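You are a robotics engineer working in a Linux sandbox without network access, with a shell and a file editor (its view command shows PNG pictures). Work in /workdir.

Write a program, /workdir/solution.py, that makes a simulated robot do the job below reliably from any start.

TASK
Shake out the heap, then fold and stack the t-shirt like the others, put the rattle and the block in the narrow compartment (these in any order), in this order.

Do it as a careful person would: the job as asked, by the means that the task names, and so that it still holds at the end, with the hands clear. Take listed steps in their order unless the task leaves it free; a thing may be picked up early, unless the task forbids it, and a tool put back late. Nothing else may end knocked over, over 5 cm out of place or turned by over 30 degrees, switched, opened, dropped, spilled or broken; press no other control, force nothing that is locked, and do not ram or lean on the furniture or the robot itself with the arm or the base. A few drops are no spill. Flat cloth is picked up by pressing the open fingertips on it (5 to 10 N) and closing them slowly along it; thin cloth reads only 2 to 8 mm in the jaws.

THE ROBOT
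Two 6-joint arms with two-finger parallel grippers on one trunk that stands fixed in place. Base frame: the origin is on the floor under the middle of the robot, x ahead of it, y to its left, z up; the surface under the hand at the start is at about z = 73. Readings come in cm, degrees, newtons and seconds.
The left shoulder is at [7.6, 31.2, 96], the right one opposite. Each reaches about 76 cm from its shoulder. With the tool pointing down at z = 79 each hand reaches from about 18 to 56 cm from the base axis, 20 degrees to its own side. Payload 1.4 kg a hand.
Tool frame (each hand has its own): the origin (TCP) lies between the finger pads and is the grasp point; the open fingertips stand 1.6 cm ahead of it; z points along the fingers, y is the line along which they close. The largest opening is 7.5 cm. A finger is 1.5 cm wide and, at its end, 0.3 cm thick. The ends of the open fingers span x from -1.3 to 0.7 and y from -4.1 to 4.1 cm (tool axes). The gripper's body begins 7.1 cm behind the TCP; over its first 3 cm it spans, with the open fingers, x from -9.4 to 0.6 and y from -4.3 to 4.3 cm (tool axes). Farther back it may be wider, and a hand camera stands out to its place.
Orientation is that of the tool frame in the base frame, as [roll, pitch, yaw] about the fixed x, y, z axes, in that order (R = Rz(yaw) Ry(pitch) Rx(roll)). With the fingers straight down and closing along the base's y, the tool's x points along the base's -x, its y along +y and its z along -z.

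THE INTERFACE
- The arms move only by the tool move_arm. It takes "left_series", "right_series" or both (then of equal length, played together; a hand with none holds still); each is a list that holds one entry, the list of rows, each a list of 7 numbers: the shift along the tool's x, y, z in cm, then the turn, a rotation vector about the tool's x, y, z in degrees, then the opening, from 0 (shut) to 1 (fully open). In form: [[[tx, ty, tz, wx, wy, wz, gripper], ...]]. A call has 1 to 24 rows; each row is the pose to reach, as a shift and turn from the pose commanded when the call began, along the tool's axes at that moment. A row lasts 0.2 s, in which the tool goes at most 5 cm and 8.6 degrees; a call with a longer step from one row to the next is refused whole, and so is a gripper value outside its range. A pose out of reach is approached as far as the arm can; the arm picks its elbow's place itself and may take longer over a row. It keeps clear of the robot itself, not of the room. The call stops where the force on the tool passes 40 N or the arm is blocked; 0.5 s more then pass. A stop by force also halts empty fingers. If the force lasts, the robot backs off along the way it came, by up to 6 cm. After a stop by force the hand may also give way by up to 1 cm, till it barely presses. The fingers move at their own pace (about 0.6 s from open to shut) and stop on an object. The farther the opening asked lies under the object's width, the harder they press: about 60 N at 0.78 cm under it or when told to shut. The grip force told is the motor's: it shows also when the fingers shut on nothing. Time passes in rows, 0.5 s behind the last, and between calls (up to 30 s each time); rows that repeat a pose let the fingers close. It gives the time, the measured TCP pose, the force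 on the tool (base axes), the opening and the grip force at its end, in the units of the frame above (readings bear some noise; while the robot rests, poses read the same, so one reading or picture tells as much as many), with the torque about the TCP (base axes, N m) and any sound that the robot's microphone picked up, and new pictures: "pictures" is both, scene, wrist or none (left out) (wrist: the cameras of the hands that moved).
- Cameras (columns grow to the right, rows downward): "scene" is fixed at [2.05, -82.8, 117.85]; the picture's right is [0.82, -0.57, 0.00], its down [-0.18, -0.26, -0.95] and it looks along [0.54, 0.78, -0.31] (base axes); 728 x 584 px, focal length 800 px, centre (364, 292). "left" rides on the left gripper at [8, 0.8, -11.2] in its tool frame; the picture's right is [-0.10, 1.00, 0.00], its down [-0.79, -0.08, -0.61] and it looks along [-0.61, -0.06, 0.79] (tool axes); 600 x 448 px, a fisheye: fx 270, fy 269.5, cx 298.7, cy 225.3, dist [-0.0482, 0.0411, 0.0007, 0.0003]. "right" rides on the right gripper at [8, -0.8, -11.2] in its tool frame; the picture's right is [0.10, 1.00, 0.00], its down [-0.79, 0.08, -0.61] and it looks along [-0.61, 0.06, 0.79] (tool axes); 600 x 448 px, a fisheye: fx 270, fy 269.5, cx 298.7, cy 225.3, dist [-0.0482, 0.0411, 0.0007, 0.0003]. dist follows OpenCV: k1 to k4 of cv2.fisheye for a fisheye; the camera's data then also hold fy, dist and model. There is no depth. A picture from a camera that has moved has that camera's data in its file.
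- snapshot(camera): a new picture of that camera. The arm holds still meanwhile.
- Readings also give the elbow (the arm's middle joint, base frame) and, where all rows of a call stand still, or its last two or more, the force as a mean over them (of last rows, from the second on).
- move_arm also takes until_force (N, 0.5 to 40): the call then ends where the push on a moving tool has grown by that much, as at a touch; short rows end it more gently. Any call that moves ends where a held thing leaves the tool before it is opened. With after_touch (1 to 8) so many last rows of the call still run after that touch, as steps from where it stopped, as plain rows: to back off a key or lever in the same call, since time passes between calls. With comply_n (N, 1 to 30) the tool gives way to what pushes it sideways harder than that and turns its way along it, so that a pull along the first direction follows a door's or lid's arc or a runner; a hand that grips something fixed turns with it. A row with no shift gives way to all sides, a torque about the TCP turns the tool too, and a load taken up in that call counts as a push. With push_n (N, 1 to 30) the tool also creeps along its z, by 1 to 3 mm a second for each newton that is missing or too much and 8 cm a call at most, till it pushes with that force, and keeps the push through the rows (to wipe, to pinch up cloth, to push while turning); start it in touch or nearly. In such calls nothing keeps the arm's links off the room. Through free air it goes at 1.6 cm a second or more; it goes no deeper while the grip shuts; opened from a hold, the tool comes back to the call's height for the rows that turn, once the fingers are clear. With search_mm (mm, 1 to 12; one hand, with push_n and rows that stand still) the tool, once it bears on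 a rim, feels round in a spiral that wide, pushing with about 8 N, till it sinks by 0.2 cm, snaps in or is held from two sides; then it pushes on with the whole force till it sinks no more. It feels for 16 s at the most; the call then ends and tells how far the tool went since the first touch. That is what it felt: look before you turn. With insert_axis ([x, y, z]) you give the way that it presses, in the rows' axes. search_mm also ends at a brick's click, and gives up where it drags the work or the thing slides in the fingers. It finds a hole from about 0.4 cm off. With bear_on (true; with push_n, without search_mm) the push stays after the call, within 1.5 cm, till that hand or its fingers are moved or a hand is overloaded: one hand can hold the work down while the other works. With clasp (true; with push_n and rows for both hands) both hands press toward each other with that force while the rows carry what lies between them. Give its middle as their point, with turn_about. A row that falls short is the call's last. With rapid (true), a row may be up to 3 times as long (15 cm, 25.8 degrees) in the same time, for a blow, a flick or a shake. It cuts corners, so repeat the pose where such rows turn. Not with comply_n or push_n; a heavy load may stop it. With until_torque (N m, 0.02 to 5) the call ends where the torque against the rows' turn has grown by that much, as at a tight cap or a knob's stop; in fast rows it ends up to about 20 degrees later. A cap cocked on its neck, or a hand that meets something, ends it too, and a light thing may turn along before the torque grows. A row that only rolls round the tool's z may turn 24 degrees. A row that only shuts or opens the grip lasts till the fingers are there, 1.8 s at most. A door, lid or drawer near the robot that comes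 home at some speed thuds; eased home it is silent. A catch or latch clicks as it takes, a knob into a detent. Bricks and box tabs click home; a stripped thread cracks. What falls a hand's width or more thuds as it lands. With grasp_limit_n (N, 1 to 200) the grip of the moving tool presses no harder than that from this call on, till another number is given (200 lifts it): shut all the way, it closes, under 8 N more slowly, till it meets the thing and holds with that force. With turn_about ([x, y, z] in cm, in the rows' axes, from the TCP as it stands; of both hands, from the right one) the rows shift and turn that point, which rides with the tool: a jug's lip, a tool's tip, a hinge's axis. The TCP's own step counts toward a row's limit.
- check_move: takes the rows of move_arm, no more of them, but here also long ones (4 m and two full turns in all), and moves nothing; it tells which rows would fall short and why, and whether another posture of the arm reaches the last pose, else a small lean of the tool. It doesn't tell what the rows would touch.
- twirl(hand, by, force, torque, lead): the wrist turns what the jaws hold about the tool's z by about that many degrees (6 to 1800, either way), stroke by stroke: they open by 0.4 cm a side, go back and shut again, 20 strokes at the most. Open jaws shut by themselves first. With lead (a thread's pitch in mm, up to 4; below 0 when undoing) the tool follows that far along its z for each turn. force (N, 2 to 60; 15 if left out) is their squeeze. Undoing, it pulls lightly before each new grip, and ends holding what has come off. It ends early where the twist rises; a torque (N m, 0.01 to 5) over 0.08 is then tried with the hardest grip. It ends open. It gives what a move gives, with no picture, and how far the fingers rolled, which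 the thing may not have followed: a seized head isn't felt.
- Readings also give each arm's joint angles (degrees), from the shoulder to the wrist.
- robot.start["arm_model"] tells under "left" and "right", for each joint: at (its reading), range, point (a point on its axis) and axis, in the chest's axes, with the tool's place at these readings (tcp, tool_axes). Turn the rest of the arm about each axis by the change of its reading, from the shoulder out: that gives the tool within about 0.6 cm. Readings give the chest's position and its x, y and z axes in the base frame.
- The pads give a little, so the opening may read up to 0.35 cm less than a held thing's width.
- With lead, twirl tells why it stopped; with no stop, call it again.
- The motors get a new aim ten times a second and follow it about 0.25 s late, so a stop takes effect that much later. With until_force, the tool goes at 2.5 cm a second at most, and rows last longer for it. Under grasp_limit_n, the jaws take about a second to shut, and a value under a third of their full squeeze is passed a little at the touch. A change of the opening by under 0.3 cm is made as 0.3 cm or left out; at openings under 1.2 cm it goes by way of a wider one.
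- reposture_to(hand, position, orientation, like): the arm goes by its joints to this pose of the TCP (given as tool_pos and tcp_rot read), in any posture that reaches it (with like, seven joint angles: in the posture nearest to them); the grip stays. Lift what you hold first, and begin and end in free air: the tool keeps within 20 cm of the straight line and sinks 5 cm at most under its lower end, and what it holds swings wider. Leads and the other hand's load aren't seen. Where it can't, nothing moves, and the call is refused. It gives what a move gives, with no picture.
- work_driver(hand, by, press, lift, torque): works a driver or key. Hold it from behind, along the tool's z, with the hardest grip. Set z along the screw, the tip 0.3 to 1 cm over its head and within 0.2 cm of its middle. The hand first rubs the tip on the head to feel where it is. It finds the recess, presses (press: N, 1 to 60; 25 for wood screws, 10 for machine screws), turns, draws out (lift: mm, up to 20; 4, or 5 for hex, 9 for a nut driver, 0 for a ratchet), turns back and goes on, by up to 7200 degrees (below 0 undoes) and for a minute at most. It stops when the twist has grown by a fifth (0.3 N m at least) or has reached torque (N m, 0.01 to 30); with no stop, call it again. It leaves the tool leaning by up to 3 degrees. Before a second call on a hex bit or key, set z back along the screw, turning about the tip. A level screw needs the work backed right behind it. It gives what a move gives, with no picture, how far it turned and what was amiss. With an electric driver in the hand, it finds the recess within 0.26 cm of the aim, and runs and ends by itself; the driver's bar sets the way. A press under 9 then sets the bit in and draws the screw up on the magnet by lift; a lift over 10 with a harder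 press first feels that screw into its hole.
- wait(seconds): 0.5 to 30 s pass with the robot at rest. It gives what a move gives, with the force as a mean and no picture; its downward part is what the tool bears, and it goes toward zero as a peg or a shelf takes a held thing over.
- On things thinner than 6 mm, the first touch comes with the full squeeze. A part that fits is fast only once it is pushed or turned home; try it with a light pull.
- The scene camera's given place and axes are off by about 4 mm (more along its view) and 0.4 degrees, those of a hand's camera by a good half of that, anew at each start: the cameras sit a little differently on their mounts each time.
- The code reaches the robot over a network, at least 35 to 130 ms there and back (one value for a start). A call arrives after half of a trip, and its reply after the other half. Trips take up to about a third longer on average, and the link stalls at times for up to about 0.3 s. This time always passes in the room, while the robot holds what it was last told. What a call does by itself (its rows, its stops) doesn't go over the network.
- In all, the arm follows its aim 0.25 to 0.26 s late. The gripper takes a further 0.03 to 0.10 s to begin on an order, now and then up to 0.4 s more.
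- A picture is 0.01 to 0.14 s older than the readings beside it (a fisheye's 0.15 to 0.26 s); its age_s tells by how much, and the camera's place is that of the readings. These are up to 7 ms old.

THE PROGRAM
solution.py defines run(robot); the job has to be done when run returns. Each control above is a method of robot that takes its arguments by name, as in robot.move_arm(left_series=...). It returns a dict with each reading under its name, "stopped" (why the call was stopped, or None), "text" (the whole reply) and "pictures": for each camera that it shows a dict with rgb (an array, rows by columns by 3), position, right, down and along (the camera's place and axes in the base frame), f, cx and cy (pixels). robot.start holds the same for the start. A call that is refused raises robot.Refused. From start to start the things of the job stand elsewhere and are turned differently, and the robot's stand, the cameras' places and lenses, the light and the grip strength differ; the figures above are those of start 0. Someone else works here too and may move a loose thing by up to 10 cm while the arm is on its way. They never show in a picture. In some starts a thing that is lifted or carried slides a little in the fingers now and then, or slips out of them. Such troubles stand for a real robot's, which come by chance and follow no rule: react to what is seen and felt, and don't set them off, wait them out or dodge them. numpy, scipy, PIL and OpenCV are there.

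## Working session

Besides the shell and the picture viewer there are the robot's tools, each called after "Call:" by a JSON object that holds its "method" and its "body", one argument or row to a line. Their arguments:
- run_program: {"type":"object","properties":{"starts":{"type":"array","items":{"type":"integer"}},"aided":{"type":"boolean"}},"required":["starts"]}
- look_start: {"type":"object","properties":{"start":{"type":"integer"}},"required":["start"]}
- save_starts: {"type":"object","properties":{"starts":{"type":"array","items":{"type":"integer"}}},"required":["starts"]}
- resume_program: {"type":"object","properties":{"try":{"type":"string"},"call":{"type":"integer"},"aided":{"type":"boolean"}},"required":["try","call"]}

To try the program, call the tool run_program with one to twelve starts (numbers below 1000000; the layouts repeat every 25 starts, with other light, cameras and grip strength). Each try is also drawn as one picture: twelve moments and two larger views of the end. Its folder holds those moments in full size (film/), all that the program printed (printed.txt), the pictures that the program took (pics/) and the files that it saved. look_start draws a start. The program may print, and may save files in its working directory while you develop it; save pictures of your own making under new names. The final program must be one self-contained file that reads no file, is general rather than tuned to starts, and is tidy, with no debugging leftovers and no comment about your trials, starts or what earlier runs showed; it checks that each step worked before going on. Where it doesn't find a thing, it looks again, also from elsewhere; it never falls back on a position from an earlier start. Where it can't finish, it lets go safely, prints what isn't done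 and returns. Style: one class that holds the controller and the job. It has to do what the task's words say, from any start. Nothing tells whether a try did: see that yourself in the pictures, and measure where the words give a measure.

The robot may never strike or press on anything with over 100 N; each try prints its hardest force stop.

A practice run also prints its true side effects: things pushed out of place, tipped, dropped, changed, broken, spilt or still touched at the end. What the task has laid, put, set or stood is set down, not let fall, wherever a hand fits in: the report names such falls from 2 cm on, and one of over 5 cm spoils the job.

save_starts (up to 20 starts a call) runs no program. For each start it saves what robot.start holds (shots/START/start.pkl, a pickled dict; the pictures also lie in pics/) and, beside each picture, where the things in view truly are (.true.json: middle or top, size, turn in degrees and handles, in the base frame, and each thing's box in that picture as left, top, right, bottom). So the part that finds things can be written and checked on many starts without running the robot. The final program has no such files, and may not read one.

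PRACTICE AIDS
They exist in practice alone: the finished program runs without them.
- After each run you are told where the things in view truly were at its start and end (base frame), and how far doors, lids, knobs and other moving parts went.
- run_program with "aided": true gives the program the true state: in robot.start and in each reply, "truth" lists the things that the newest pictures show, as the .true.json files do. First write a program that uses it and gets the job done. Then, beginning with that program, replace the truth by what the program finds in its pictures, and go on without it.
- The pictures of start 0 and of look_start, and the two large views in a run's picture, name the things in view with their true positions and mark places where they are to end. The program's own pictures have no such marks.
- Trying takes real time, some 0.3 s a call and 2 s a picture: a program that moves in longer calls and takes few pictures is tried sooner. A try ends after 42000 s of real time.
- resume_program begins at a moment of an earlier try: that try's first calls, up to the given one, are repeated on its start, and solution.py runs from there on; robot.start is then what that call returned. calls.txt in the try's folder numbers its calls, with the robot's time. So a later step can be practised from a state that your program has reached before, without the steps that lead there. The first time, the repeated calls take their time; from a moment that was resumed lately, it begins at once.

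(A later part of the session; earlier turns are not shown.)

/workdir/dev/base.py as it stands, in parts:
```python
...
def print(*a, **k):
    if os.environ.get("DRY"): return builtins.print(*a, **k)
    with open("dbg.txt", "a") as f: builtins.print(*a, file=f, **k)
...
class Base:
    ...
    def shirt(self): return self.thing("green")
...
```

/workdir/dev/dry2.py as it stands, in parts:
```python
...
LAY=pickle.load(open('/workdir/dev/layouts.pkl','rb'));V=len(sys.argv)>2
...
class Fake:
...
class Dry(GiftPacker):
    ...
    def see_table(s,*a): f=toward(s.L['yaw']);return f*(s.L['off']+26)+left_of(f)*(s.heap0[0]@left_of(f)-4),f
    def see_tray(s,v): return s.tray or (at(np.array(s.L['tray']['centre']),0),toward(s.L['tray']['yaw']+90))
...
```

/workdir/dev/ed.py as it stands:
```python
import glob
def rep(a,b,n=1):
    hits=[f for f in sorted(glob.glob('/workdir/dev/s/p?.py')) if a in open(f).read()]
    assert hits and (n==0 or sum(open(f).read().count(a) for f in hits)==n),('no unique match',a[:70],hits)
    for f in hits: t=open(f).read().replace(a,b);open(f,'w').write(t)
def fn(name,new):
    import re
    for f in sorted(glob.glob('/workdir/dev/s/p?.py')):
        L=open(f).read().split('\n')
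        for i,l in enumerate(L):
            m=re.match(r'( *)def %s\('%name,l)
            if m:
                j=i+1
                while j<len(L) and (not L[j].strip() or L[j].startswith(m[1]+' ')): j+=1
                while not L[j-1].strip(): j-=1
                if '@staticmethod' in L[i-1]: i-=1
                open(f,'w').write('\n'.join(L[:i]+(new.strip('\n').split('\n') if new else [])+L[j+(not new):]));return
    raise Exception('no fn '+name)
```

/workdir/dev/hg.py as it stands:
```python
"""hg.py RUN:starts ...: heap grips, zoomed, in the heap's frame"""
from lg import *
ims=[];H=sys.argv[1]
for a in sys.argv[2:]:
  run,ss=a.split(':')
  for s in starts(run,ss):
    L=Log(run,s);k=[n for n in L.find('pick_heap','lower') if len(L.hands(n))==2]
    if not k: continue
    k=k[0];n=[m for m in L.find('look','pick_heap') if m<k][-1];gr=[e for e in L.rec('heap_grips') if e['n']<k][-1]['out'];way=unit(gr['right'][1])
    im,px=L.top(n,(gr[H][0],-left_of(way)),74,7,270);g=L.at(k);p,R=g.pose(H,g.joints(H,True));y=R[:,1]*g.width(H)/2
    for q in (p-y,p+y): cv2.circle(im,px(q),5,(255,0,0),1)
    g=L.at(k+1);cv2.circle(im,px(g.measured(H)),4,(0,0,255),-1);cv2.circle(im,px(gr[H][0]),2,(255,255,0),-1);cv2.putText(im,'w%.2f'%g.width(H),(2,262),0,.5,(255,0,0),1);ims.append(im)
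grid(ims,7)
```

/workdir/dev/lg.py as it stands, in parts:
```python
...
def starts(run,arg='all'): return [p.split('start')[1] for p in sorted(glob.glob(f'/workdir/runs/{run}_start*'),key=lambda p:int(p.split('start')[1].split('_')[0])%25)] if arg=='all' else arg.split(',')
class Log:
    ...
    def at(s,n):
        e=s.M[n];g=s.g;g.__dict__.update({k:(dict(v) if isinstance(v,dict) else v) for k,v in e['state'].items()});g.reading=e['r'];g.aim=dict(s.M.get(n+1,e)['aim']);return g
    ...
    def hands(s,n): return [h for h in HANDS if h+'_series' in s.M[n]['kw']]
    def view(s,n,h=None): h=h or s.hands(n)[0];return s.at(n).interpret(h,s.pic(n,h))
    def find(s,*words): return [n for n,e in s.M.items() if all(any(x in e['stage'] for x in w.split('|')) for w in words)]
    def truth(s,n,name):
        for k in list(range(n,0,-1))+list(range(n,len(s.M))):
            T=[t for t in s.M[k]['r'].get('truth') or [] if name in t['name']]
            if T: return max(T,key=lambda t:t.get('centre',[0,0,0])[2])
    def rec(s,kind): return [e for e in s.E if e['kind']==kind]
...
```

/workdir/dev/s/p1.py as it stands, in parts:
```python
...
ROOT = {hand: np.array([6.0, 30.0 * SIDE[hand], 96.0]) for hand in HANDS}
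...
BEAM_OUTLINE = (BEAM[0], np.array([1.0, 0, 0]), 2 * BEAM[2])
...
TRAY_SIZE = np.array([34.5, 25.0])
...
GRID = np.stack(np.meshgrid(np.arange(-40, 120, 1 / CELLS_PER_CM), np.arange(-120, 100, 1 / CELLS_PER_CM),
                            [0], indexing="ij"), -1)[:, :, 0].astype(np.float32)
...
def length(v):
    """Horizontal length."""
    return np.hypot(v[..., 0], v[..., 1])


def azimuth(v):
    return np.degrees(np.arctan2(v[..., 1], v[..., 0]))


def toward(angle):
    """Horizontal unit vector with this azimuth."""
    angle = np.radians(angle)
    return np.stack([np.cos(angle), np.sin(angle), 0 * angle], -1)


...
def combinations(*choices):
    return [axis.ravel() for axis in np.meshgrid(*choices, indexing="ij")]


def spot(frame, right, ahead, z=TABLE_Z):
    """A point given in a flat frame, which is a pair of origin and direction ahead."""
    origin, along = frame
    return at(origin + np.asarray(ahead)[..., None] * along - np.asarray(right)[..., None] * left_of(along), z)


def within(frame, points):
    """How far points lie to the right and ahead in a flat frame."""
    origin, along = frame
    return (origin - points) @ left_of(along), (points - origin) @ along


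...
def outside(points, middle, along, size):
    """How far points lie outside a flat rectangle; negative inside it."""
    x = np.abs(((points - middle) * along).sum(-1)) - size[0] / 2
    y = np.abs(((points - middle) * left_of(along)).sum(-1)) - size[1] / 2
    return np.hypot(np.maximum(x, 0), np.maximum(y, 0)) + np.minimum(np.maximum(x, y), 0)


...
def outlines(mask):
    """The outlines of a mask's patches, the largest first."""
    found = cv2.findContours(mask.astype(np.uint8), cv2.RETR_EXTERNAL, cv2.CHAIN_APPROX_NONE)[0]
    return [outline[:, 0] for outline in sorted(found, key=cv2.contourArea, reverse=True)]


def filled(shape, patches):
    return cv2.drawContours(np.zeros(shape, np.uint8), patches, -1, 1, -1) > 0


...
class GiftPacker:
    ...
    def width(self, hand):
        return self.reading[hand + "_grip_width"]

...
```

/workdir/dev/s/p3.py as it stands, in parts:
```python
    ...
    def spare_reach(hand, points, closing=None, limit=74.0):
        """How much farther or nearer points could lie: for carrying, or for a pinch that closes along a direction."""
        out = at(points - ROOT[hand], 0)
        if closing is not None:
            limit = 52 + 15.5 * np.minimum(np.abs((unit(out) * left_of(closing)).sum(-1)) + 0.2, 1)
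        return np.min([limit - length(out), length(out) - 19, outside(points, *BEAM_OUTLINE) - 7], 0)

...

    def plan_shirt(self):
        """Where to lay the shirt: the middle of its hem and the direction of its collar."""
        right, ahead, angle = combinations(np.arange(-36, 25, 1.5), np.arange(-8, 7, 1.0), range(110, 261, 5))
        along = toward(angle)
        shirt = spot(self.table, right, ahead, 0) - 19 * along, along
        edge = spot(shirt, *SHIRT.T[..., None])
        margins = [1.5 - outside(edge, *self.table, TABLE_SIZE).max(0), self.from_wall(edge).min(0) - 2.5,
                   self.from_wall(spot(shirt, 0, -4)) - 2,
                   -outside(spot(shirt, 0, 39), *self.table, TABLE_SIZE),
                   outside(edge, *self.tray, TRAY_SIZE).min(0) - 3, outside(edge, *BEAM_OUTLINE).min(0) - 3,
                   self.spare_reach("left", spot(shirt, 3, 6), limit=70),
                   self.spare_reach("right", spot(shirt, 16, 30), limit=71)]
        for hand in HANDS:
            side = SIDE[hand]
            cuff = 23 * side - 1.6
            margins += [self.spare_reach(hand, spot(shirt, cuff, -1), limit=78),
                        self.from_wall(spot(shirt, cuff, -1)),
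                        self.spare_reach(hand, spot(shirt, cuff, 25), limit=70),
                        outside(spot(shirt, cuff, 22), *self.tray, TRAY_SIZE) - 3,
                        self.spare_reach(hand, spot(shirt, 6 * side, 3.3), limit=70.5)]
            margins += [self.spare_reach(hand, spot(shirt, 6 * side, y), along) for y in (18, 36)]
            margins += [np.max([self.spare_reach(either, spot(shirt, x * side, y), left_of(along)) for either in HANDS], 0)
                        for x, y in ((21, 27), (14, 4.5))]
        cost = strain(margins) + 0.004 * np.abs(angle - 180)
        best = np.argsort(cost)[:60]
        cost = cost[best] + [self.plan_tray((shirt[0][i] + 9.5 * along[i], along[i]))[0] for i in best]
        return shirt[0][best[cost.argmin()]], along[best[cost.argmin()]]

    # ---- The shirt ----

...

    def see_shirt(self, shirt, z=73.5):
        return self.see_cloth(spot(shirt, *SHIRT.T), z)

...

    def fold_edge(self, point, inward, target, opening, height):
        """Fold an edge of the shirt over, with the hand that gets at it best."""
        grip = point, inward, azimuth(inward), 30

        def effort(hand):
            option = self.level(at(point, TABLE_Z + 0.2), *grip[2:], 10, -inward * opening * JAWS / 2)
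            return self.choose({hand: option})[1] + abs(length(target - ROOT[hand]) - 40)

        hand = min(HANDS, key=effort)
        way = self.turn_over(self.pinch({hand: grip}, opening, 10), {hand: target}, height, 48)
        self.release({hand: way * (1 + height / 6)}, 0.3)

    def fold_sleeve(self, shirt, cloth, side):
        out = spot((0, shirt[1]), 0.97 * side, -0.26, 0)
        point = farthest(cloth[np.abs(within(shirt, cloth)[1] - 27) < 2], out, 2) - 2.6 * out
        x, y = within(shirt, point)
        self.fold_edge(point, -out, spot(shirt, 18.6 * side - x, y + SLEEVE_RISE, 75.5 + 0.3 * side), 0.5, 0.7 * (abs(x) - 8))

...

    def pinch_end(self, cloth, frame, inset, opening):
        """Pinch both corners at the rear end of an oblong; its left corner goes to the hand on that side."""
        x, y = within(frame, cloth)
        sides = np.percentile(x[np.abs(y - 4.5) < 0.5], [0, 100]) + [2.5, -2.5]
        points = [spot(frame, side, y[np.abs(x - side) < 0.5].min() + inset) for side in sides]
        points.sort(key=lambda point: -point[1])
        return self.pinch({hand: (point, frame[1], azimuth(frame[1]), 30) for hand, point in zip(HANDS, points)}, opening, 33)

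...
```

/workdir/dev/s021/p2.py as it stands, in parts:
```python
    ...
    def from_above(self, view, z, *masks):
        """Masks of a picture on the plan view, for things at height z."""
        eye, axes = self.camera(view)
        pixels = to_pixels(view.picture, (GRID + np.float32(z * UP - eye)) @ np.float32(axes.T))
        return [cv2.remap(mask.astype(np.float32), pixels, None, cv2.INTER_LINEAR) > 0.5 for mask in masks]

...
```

View /tmp/v.png

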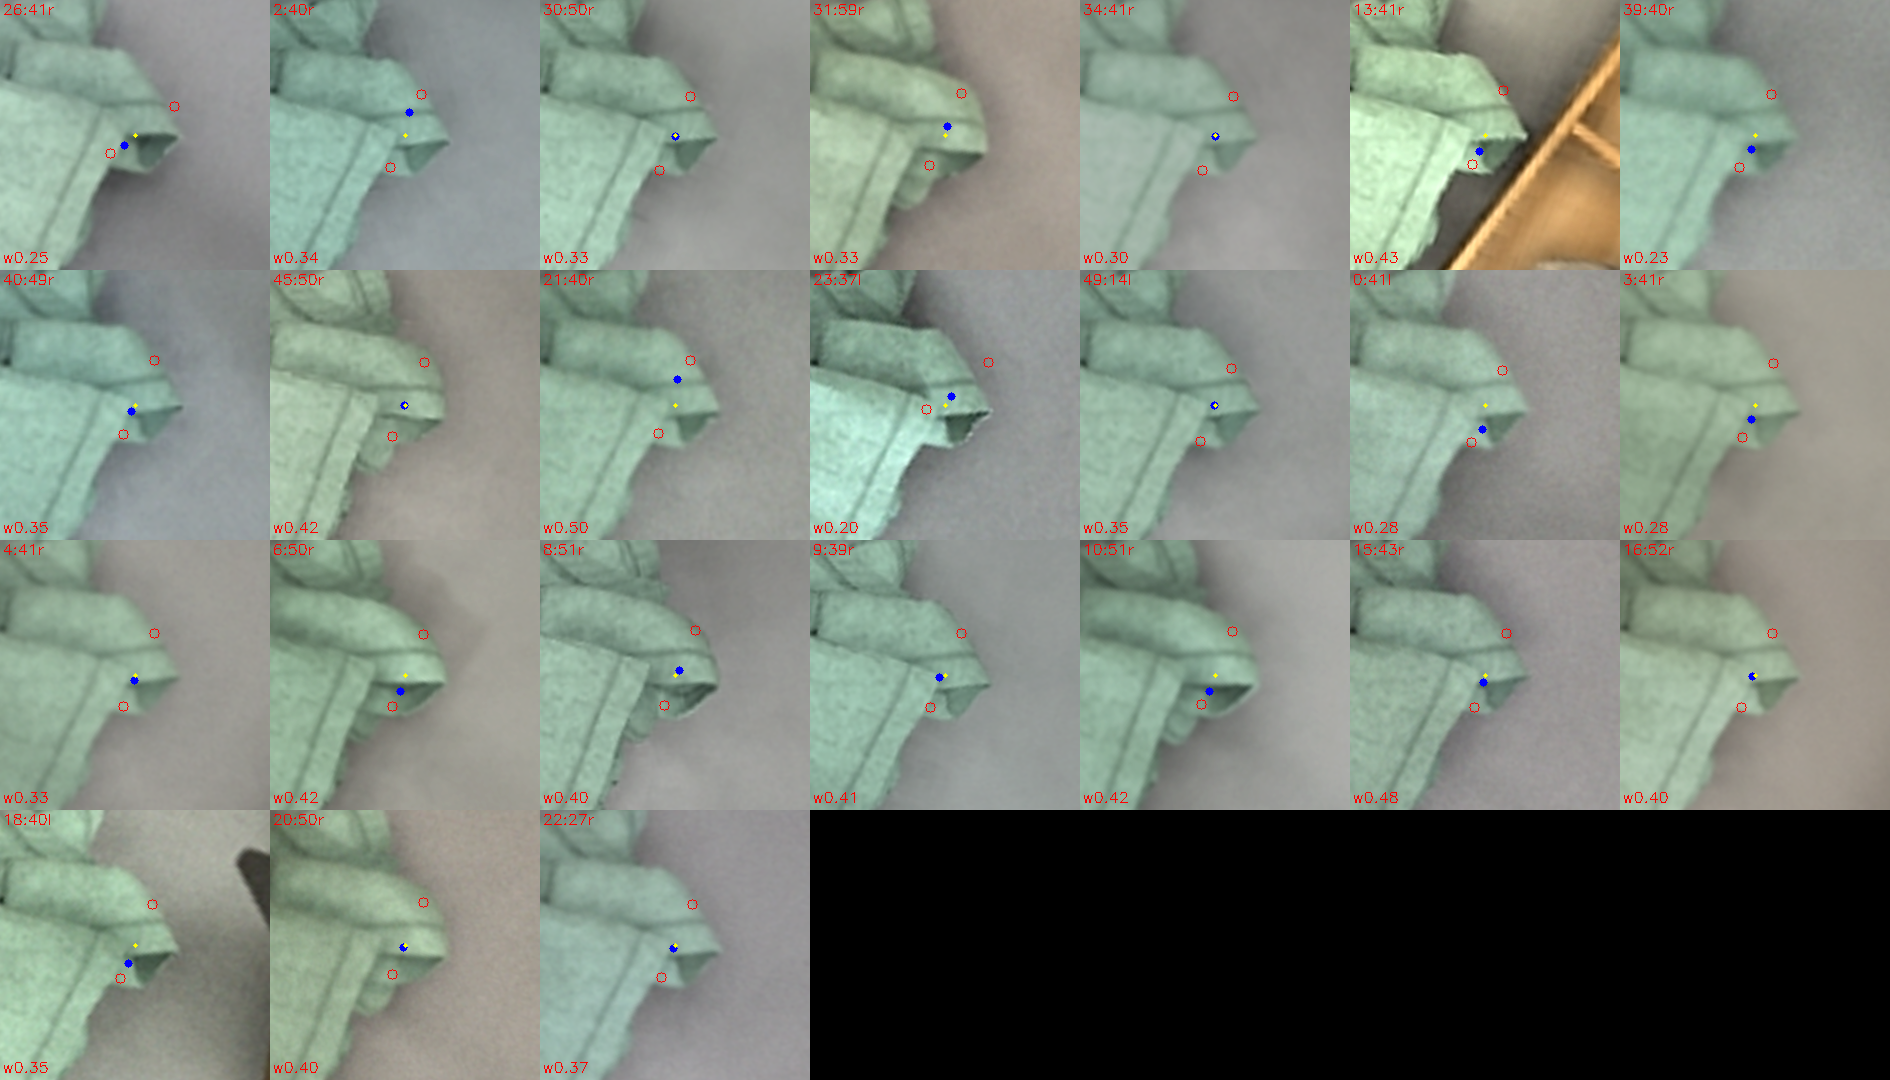

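```bash
cd /workdir/dev; python hg.py left 021:all 020:all
```

```text
(no output)
```

View /tmp/v.png

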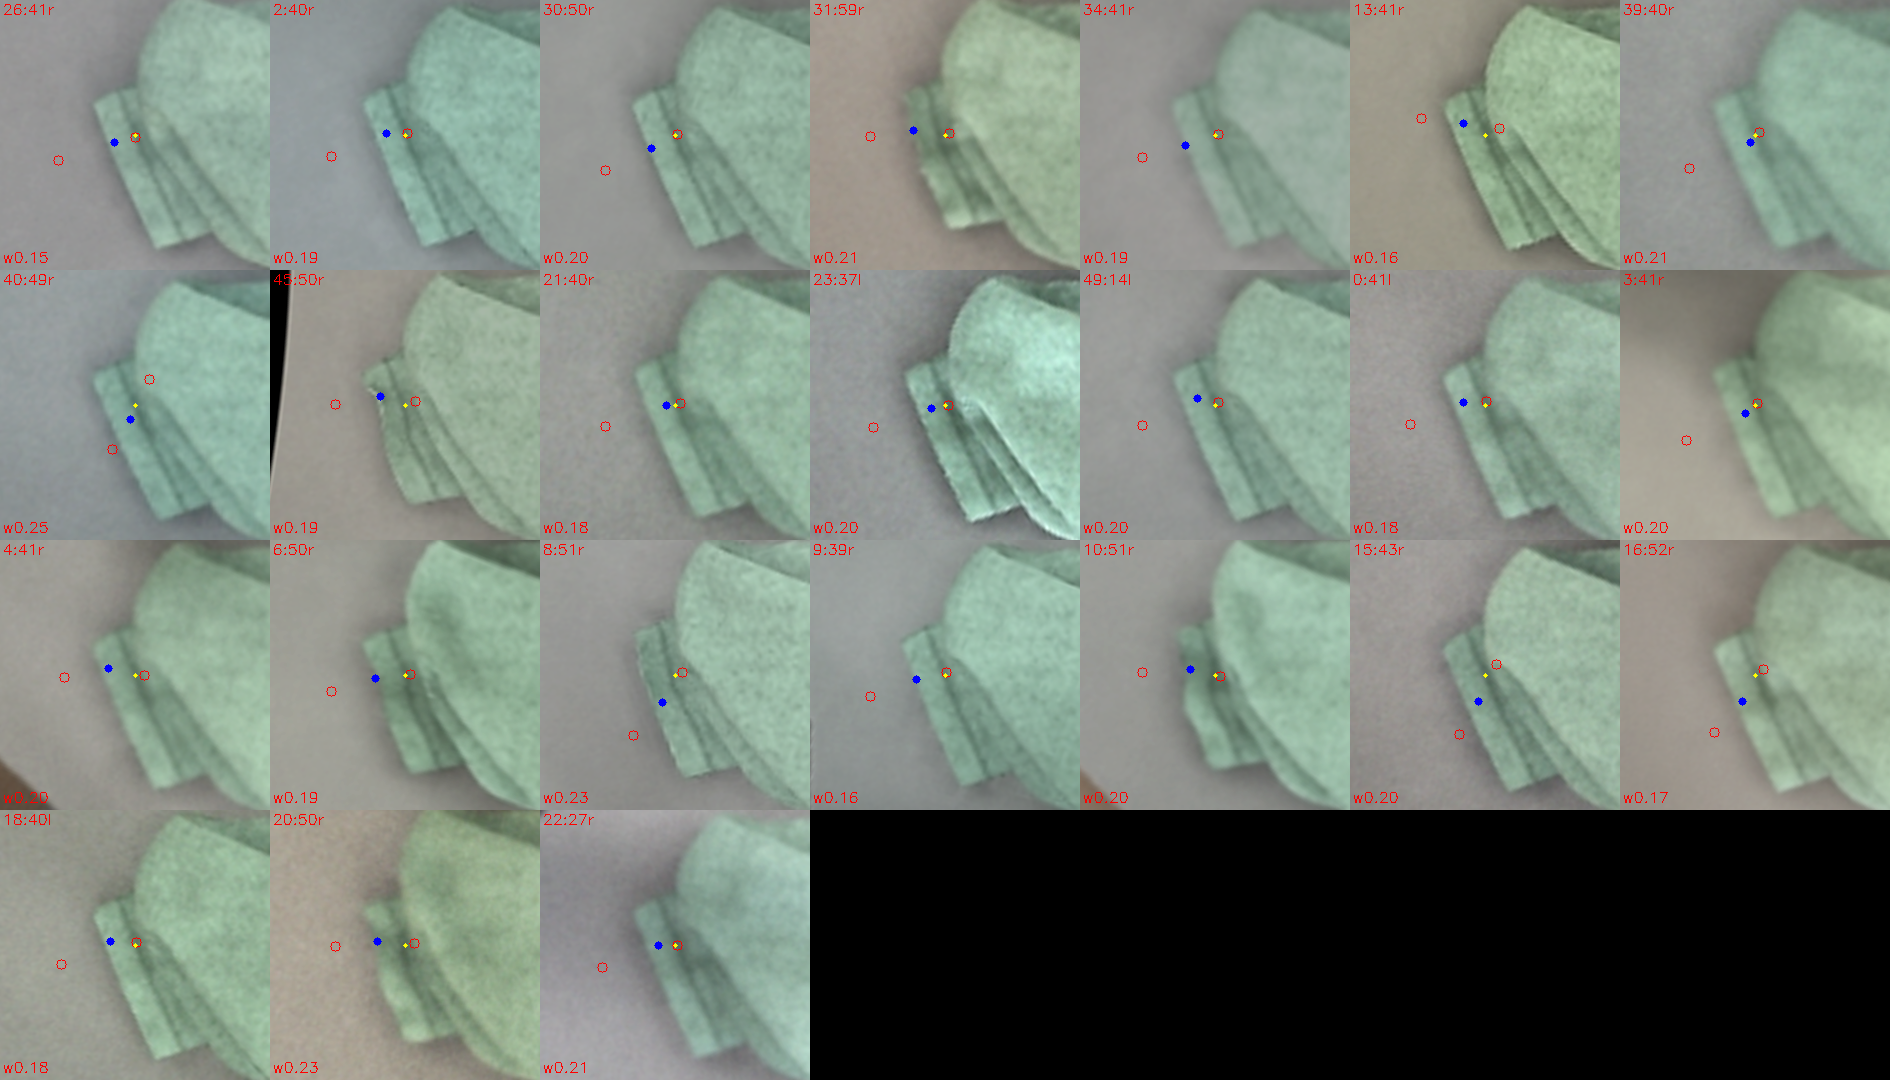

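```bash
cd /workdir/dev; cat > nk.py <<'E'
from lg import *
W={}
for a in sys.argv[1:]:
  run,ss=a.split(':')
  for s in starts(run,ss):
    L=Log(run,s)
    for n in L.find('pinch','jaws'):
        st=L.M[n]['stage'];k='sleeve' if 'fold_sleeve' in st else 'hem' if 'fold_edge' in st else st[st.index('pinch_end')-1] if 'pinch_end' in st else 'heap'
        for h in L.hands(n):
            w=L.M[n]['r'][h+'_grip_width']
            if w<2: W.setdefault(k+(h[0] if k not in('sleeve','hem') else ''),[]).append(int(w*100))
    k=L.find('fold_sleeve')
    if not k: continue
    sh=[e for e in L.rec('align') if e['n']<k[0]][-1]['out'];ns=L.find('look','see_shirt');n0=[n for n in ns if n<k[0]][-1];n1=[n for n in ns if n>k[0]]
    if not n1: continue
    def pts(n,z):
        v=L.view(n);m,=L.g.from_above(v,z,v.cloth);return within(sh,GRID[filled(m.shape,outlines(m)[:1])].astype(float))
    x,y=pts(n0,73.5);col=x[y>y.max()-2.5];X,Y=pts(n1[0],74);nk=lambda n:within(sh,np.array(L.truth(n,'green')['neck']))[0]
    mid=[n for n in L.find('fold_sleeve','lower')][-1]
    e=lambda l:np.round(np.percentile(X[abs(Y-l)<1],[0,100])-nk(n1[0]),1)
    print(s,'neck %.1f seen %.1f mid %.1f end %.1f'%(nk(n0),(col.max()+col.min())/2,nk(mid),nk(n1[0])),'edges',e(30),e(22),e(12),e(4),''.join(L.hands(n)[0][0] for n in L.find('fold_sleeve','lower')),'cuffs',np.round(np.percentile(x,[0,100]),1))
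for k,v in W.items(): print(k,sorted(v))
E
python nk.py 021:all 020:all
```

```text
2 neck -0.8 seen -2.4 mid -2.0 end -1.7 edges [-7.1 11.6] [-6.2 10.5] [-7.5 11.2] [-10.9  14.4] rl cuffs [-24.   22.5]
30 neck -0.6 seen -0.7 mid -1.2 end -0.2 edges [-7.5  9.3] [-7.8  8.7] [-8.6  9.5] [-9.  13.9] rl cuffs [-23.   22.2]
31 neck 1.0 seen 0.9 mid 0.3 end 0.2 edges [-8.9 10.5] [-8.8  8.7] [-9.5 11.3] [-10.1  14.4] rr cuffs [-21.6  17.5]
34 neck -0.9 seen -1.9 mid -1.7 end -0.3 edges [-7.9  9.7] [-8.3  9.2] [-9.3  9.5] [-10.4   9.9] rl cuffs [-23.   21.7]
39 neck 0.1 seen -1.1 mid -0.2 end 0.7 edges [-10.5   8.3] [-10.3   7.7] [-10.5   8. ] [-10.3  10.6] ll cuffs [-22.8  23.1]
40 neck -1.0 seen 0.0 mid -2.7 end -1.4 edges [-6.7 10.3] [-6.4  9.4] [-6.7  9.8] [-6.9 14.5] rrr cuffs [-22.4  21.9]
45 neck -0.5 seen 0.8 mid -1.1 end 0.1 edges [-8.3 10.2] [-8.3  8.3] [-11.7   8.4] [-13.7  12.5] rr cuffs [-22.3  21.1]
21 neck -0.7 seen -1.7 mid -1.3 end -1.2 edges [-8.1 11. ] [-8.3 10.8] [-9.  11.9] [-10.   12.7] rl cuffs [-23.4  22.5]
heapl [15, 16, 16, 17, 18, 18, 18, 19, 19, 19, 19, 20, 20, 20, 20, 20, 20, 20, 21, 21, 21, 23, 23, 25]
heapr [18, 19, 19, 20, 20, 20, 22, 23, 25, 28, 28, 30, 33, 33, 33, 34, 35, 35, 35, 37, 40, 40, 40, 41, 42, 42, 42, 43, 48, 50]
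sleeve [0, 0, 15, 15, 16, 16, 16, 18, 19, 19, 19, 20, 21, 21, 23, 23, 26, 27]
hem [0, 0, 0, 0, 0, 0, 0, 0, 0, 0, 13, 13, 15, 15, 17, 17, 18, 18, 19, 20, 20, 20, 20, 20, 20, 20, 22, 22, 22, 22, 23, 23, 23, 23, 23, 23, 23, 24, 25, 25, 25, 25, 26, 26, 26, 28, 28, 28, 28, 28, 28, 28, 28, 28, 30, 30, 30, 31, 32, 32, 32, 35, 35, 35, 35, 38, 40, 41, 65]
fold_in_halfl [0, 20, 27, 28, 30, 30, 31, 32, 34, 34, 35, 35, 37, 38]
fold_in_halfr [12, 24, 27, 28, 28, 30, 30, 31, 31, 32, 32, 33, 35]
stackl [48, 59, 62, 66, 74, 75, 76, 76, 76, 79, 84, 131]
stackr [30, 41, 49, 68, 68, 70, 73, 74, 81, 82, 84]
```

```bash
cd /workdir/dev; python - <<'E'
from ed import *
rep('''                   self.spare_reach("right", spot(shirt, 16, 30), limit=71)]''','''                   self.spare_reach("right", spot(shirt, 16, 30), limit=71),
                   (220 - angle + azimuth(spot(shirt, -6, 18) - ROOT["right"])) / 4]''')
E
cat > ps.py <<'E'
from dry2 import *
import inspect
src=open('s/p3.py').read();i=src.index('    def plan_shirt');j=src.index('    # ---- The shirt')
import textwrap
body=textwrap.dedent(src[i:j]).split('    best = np.argsort')[0]+'    i=cost.argmin();return cost[i],angle[i],shirt[0][i]+19*along[i],np.argmin(np.array(margins)[:,i]),np.array(margins)[:,i].min(),outside(edge, *self.tray, TRAY_SIZE).min(0)[i]\n'
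exec(body);a=plan_shirt
exec(body.replace('TRAY_SIZE).min(0) - 3','TRAY_SIZE).min(0) + 99').replace('TRAY_SIZE) - 3','TRAY_SIZE) + 99'));b=plan_shirt
for k in [4,6,8,9,10,13,15,19,20,0,1,2,3,5,7,11,12,14,16,17,18,21,22,23,24]:
    L=LAY[k];r=Fake(L['start']);g=r.g=Dry(r);g.L=L;g.heap0=np.array(L['green']['centre']),0;g.table=g.see_table();g.tray=g.see_tray(0)
    print(k,*['| c%.1f a%d %s worst %d %.1f tray %.1f'%(c,an,p[:2].round(),w,m,t) for c,an,p,w,m,t in (a(g),b(g))])
E
python ps.py
```

```text
4 | c4.3 a220 [ 49. -24.] worst 0 -1.3 tray 11.5 | c4.3 a220 [ 49. -24.] worst 0 -1.3 tray 11.5
6 | c2.3 a220 [ 48. -21.] worst 0 0.7 tray 11.2 | c2.3 a220 [ 48. -21.] worst 0 0.7 tray 11.2
8 | c2.2 a220 [ 49. -21.] worst 0 0.7 tray 17.6 | c2.2 a220 [ 49. -21.] worst 0 0.7 tray 17.6
9 | c2.0 a165 [49. -2.] worst 0 1.1 tray 6.8 | c1.7 a165 [47. -4.] worst 0 1.1 tray 3.8
10 | c4.3 a220 [ 50. -24.] worst 0 -1.3 tray 15.9 | c4.3 a220 [ 50. -24.] worst 0 -1.3 tray 15.9
13 | c2.5 a220 [ 50. -20.] worst 0 0.7 tray 6.7 | c2.2 a220 [ 49. -21.] worst 0 0.7 tray 5.2
15 | c2.2 a220 [ 49. -21.] worst 0 0.7 tray 25.2 | c2.2 a220 [ 49. -21.] worst 0 0.7 tray 25.2
19 | c2.3 a220 [ 48. -21.] worst 0 0.7 tray 27.2 | c2.3 a220 [ 48. -21.] worst 0 0.7 tray 27.2
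20 | c2.3 a220 [ 48. -21.] worst 0 0.7 tray 9.8 | c2.3 a220 [ 48. -21.] worst 0 0.7 tray 9.8
0 | c1.4 a170 [48. 11.] worst 3 2.3 tray 9.1 | c0.6 a180 [49.  1.] worst 3 3.0 tray -3.9
1 | c2.6 a170 [52. 11.] worst 3 1.3 tray 8.1 | c1.4 a180 [52.  2.] worst 3 1.0 tray -0.9
2 | c1.8 a180 [42.  1.] worst 2 1.0 tray 19.3 | c1.8 a180 [42.  1.] worst 2 1.0 tray 19.3
3 | c1.8 a180 [42.  6.] worst 2 1.0 tray 16.6 | c1.8 a180 [42.  0.] worst 2 1.0 tray 10.6
5 | c0.7 a180 [49.  2.] worst 3 3.0 tray 11.9 | c0.6 a180 [49.  1.] worst 3 3.0 tray 10.4
7 | c0.9 a180 [45. 11.] worst 2 3.0 tray 9.8 | c0.7 a180 [45.  0.] worst 2 3.0 tray -0.7
11 | c1.5 a180 [45. 15.] worst 21 2.5 tray 7.8 | c0.7 a180 [45.  2.] worst 2 3.0 tray -5.6
12 | c1.0 a175 [49.  9.] worst 3 3.1 tray 10.1 | c0.6 a180 [49.  0.] worst 3 3.0 tray 0.0
14 | c1.9 a180 [42. 10.] worst 2 1.0 tray 13.9 | c1.8 a180 [42.  0.] worst 2 1.0 tray 3.6
16 | c0.6 a180 [49.  0.] worst 3 3.0 tray 26.8 | c0.6 a180 [49.  0.] worst 3 3.0 tray 26.8
17 | c1.0 a175 [49. 10.] worst 3 3.1 tray 9.7 | c0.6 a180 [49.  1.] worst 3 3.0 tray 0.9
18 | c3.9 a165 [47. 14.] worst 4 -0.4 tray 2.6 | c0.6 a180 [49.  2.] worst 3 3.0 tray -5.4
21 | c1.8 a180 [42.  1.] worst 2 1.0 tray 17.6 | c1.8 a180 [42.  1.] worst 2 1.0 tray 17.6
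22 | c0.7 a180 [49.  3.] worst 3 3.0 tray 12.4 | c0.6 a180 [49.  2.] worst 3 3.0 tray 10.9
23 | c2.0 a155 [47. 10.] worst 7 1.2 tray 6.3 | c0.6 a180 [49.  0.] worst 3 3.0 tray -4.7
24 | c5.7 a185 [42. 21.] worst 4 -0.2 tray 2.8 | c1.8 a180 [42.  0.] worst 2 1.0 tray -12.0
```

```bash
cd /workdir/dev; cat > cb.py <<'E'
from dry2 import *
for k in [4,6,8,9,10,13,15,19,20,2,21]:
    L=LAY[k];tray=at(np.array(L['tray']['centre']),0),toward(L['tray']['yaw']+90);o=[]
    for R,A in ((0,0),(2.5,0),(3.6,0),(3.6,10),(3.6,20),(4.5,25)):
        r,an,sw=combinations(np.linspace(0,R,8),range(0,360,15),np.linspace(-A,A,9));mv=tray[0]+r[:,None]*toward(an),toward(azimuth(tray[1])+sw)
        st=spot(mv,*np.array(combinations((-9,-4,0,4,9),(-14.5,-10,-5,0,5)))[...,None]);c=outside(st,*BEAM_OUTLINE).min(0)-99*(length(spot(mv,0,-4.9)-spot(tray,0,-4.9))>R+.01);i=c.argmax();o.append('%.1f(%d,%d)'%(c[i],an[i],sw[i]))
    print(k,tray[0][:2],azimuth(tray[1]).round(),*o)
E
python cb.py; python - <<'E'
import sys;sys.path.insert(0,'/workdir/dev')
from lg import *
for s in ('34','45'):
    L=Log('021',s);n=max(L.M);print(L.truth(n,'green'),L.truth(n,'tray'))
import cv2,glob
cv2.imwrite('/tmp/v.png',cv2.imread(sorted(glob.glob('/workdir/runs/021_start34/film.png'))[0]))
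E
```

```text
4 [ 18.1 -55.6] -37.0 -4.1(0,0) -1.6(0,0) -0.5(0,0) 0.6(315,-7) 1.2(285,-15) 2.3(285,25)
6 [ 16.5 -51.3] -54.0 -4.8(0,0) -3.0(315,0) -2.2(315,0) -2.0(285,-7) -2.0(300,-5) -1.4(300,-6)
8 [ 15.8 -60.2] -54.0 -0.8(0,0) 1.7(270,0) 2.8(270,0) 3.7(285,-10) 4.8(270,-20) 5.8(270,-25)
9 [ 21.5 -37.5] -48.0 -10.9(0,0) -8.4(0,0) -7.3(0,0) -6.2(315,10) -5.6(0,20) -4.8(345,18)
10 [ 21.9 -63.3] -41.0 3.1(0,0) 5.6(285,0) 6.7(285,0) 7.8(300,-10) 8.8(285,-20) 10.0(285,-25)
13 [ 26.2 -51. ] -40.0 -0.9(0,0) 1.4(345,0) 2.2(330,0) 2.2(330,0) 2.2(330,0) 3.0(330,0)
15 [  9.4 -66.7] -21.0 9.1(0,0) 11.6(270,0) 12.7(270,0) 13.7(270,10) 15.2(300,20) 15.7(270,18)
19 [ 10.2 -67.8] -30.0 8.8(0,0) 11.3(270,0) 12.4(270,0) 13.0(270,10) 14.4(285,20) 16.1(285,25)
20 [ 17.5 -56.9] -69.0 -0.6(0,0) 1.3(300,0) 2.1(300,0) 2.4(285,-5) 2.4(285,-5) 3.2(285,-6)
2 [ 37.5 -53.3] 5.0 6.5(0,0) 9.0(345,0) 10.1(345,0) 11.3(345,-10) 12.2(330,-20) 13.4(330,-25)
21 [ 37.5 -53.3] -11.0 8.4(0,0) 10.9(345,0) 12.0(345,0) 12.6(330,-10) 12.6(330,-10) 13.4(330,-12)
{'name': 'green baby t-shirt', 'centre': [18.9, -34.9, 78.8], 'corners': [[19.4, -23.0, 79.2], [10.0, -36.8, 78.5], [19.4, -48.8, 78.8], [30.8, -36.9, 77.3]], 'top_z': 81.2, 'own_corners': [[26.3, -37.7, 78.9], [15.6, -43.8, 78.1], [23.8, -38.5, 78.4], [20.1, -28.1, 79.0]], 'lies_open': 0.29, 'neck': [25.9, -43.5, 77.8]} {'name': 'wooden gift tray', 'centre': [22.1, -40.5, 74.3], 'size': [25.0, 34.5, 2.6], 'yaw': -140.0, 'tilt': 0, 'foot_top_z': [73.0, 75.6]}
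{'name': 'green baby t-shirt', 'centre': [16.0, -51.7, 79.3], 'corners': [[5.7, -45.5, 78.7], [10.0, -62.9, 78.3], [28.9, -56.1, 78.4], [20.5, -44.2, 79.1]], 'top_z': 82.5, 'own_corners': [[27.0, -51.0, 76.8], [13.3, -55.1, 78.5], [17.9, -55.4, 78.2], [22.9, -55.1, 78.6]], 'lies_open': 0.28, 'neck': [20.2, -61.0, 77.8]} {'name': 'wooden gift tray', 'centre': [19.3, -58.8, 74.3], 'size': [25.0, 34.5, 2.6], 'yaw': -161.0, 'tilt': 0, 'foot_top_z': [73.0, 75.6]}
```

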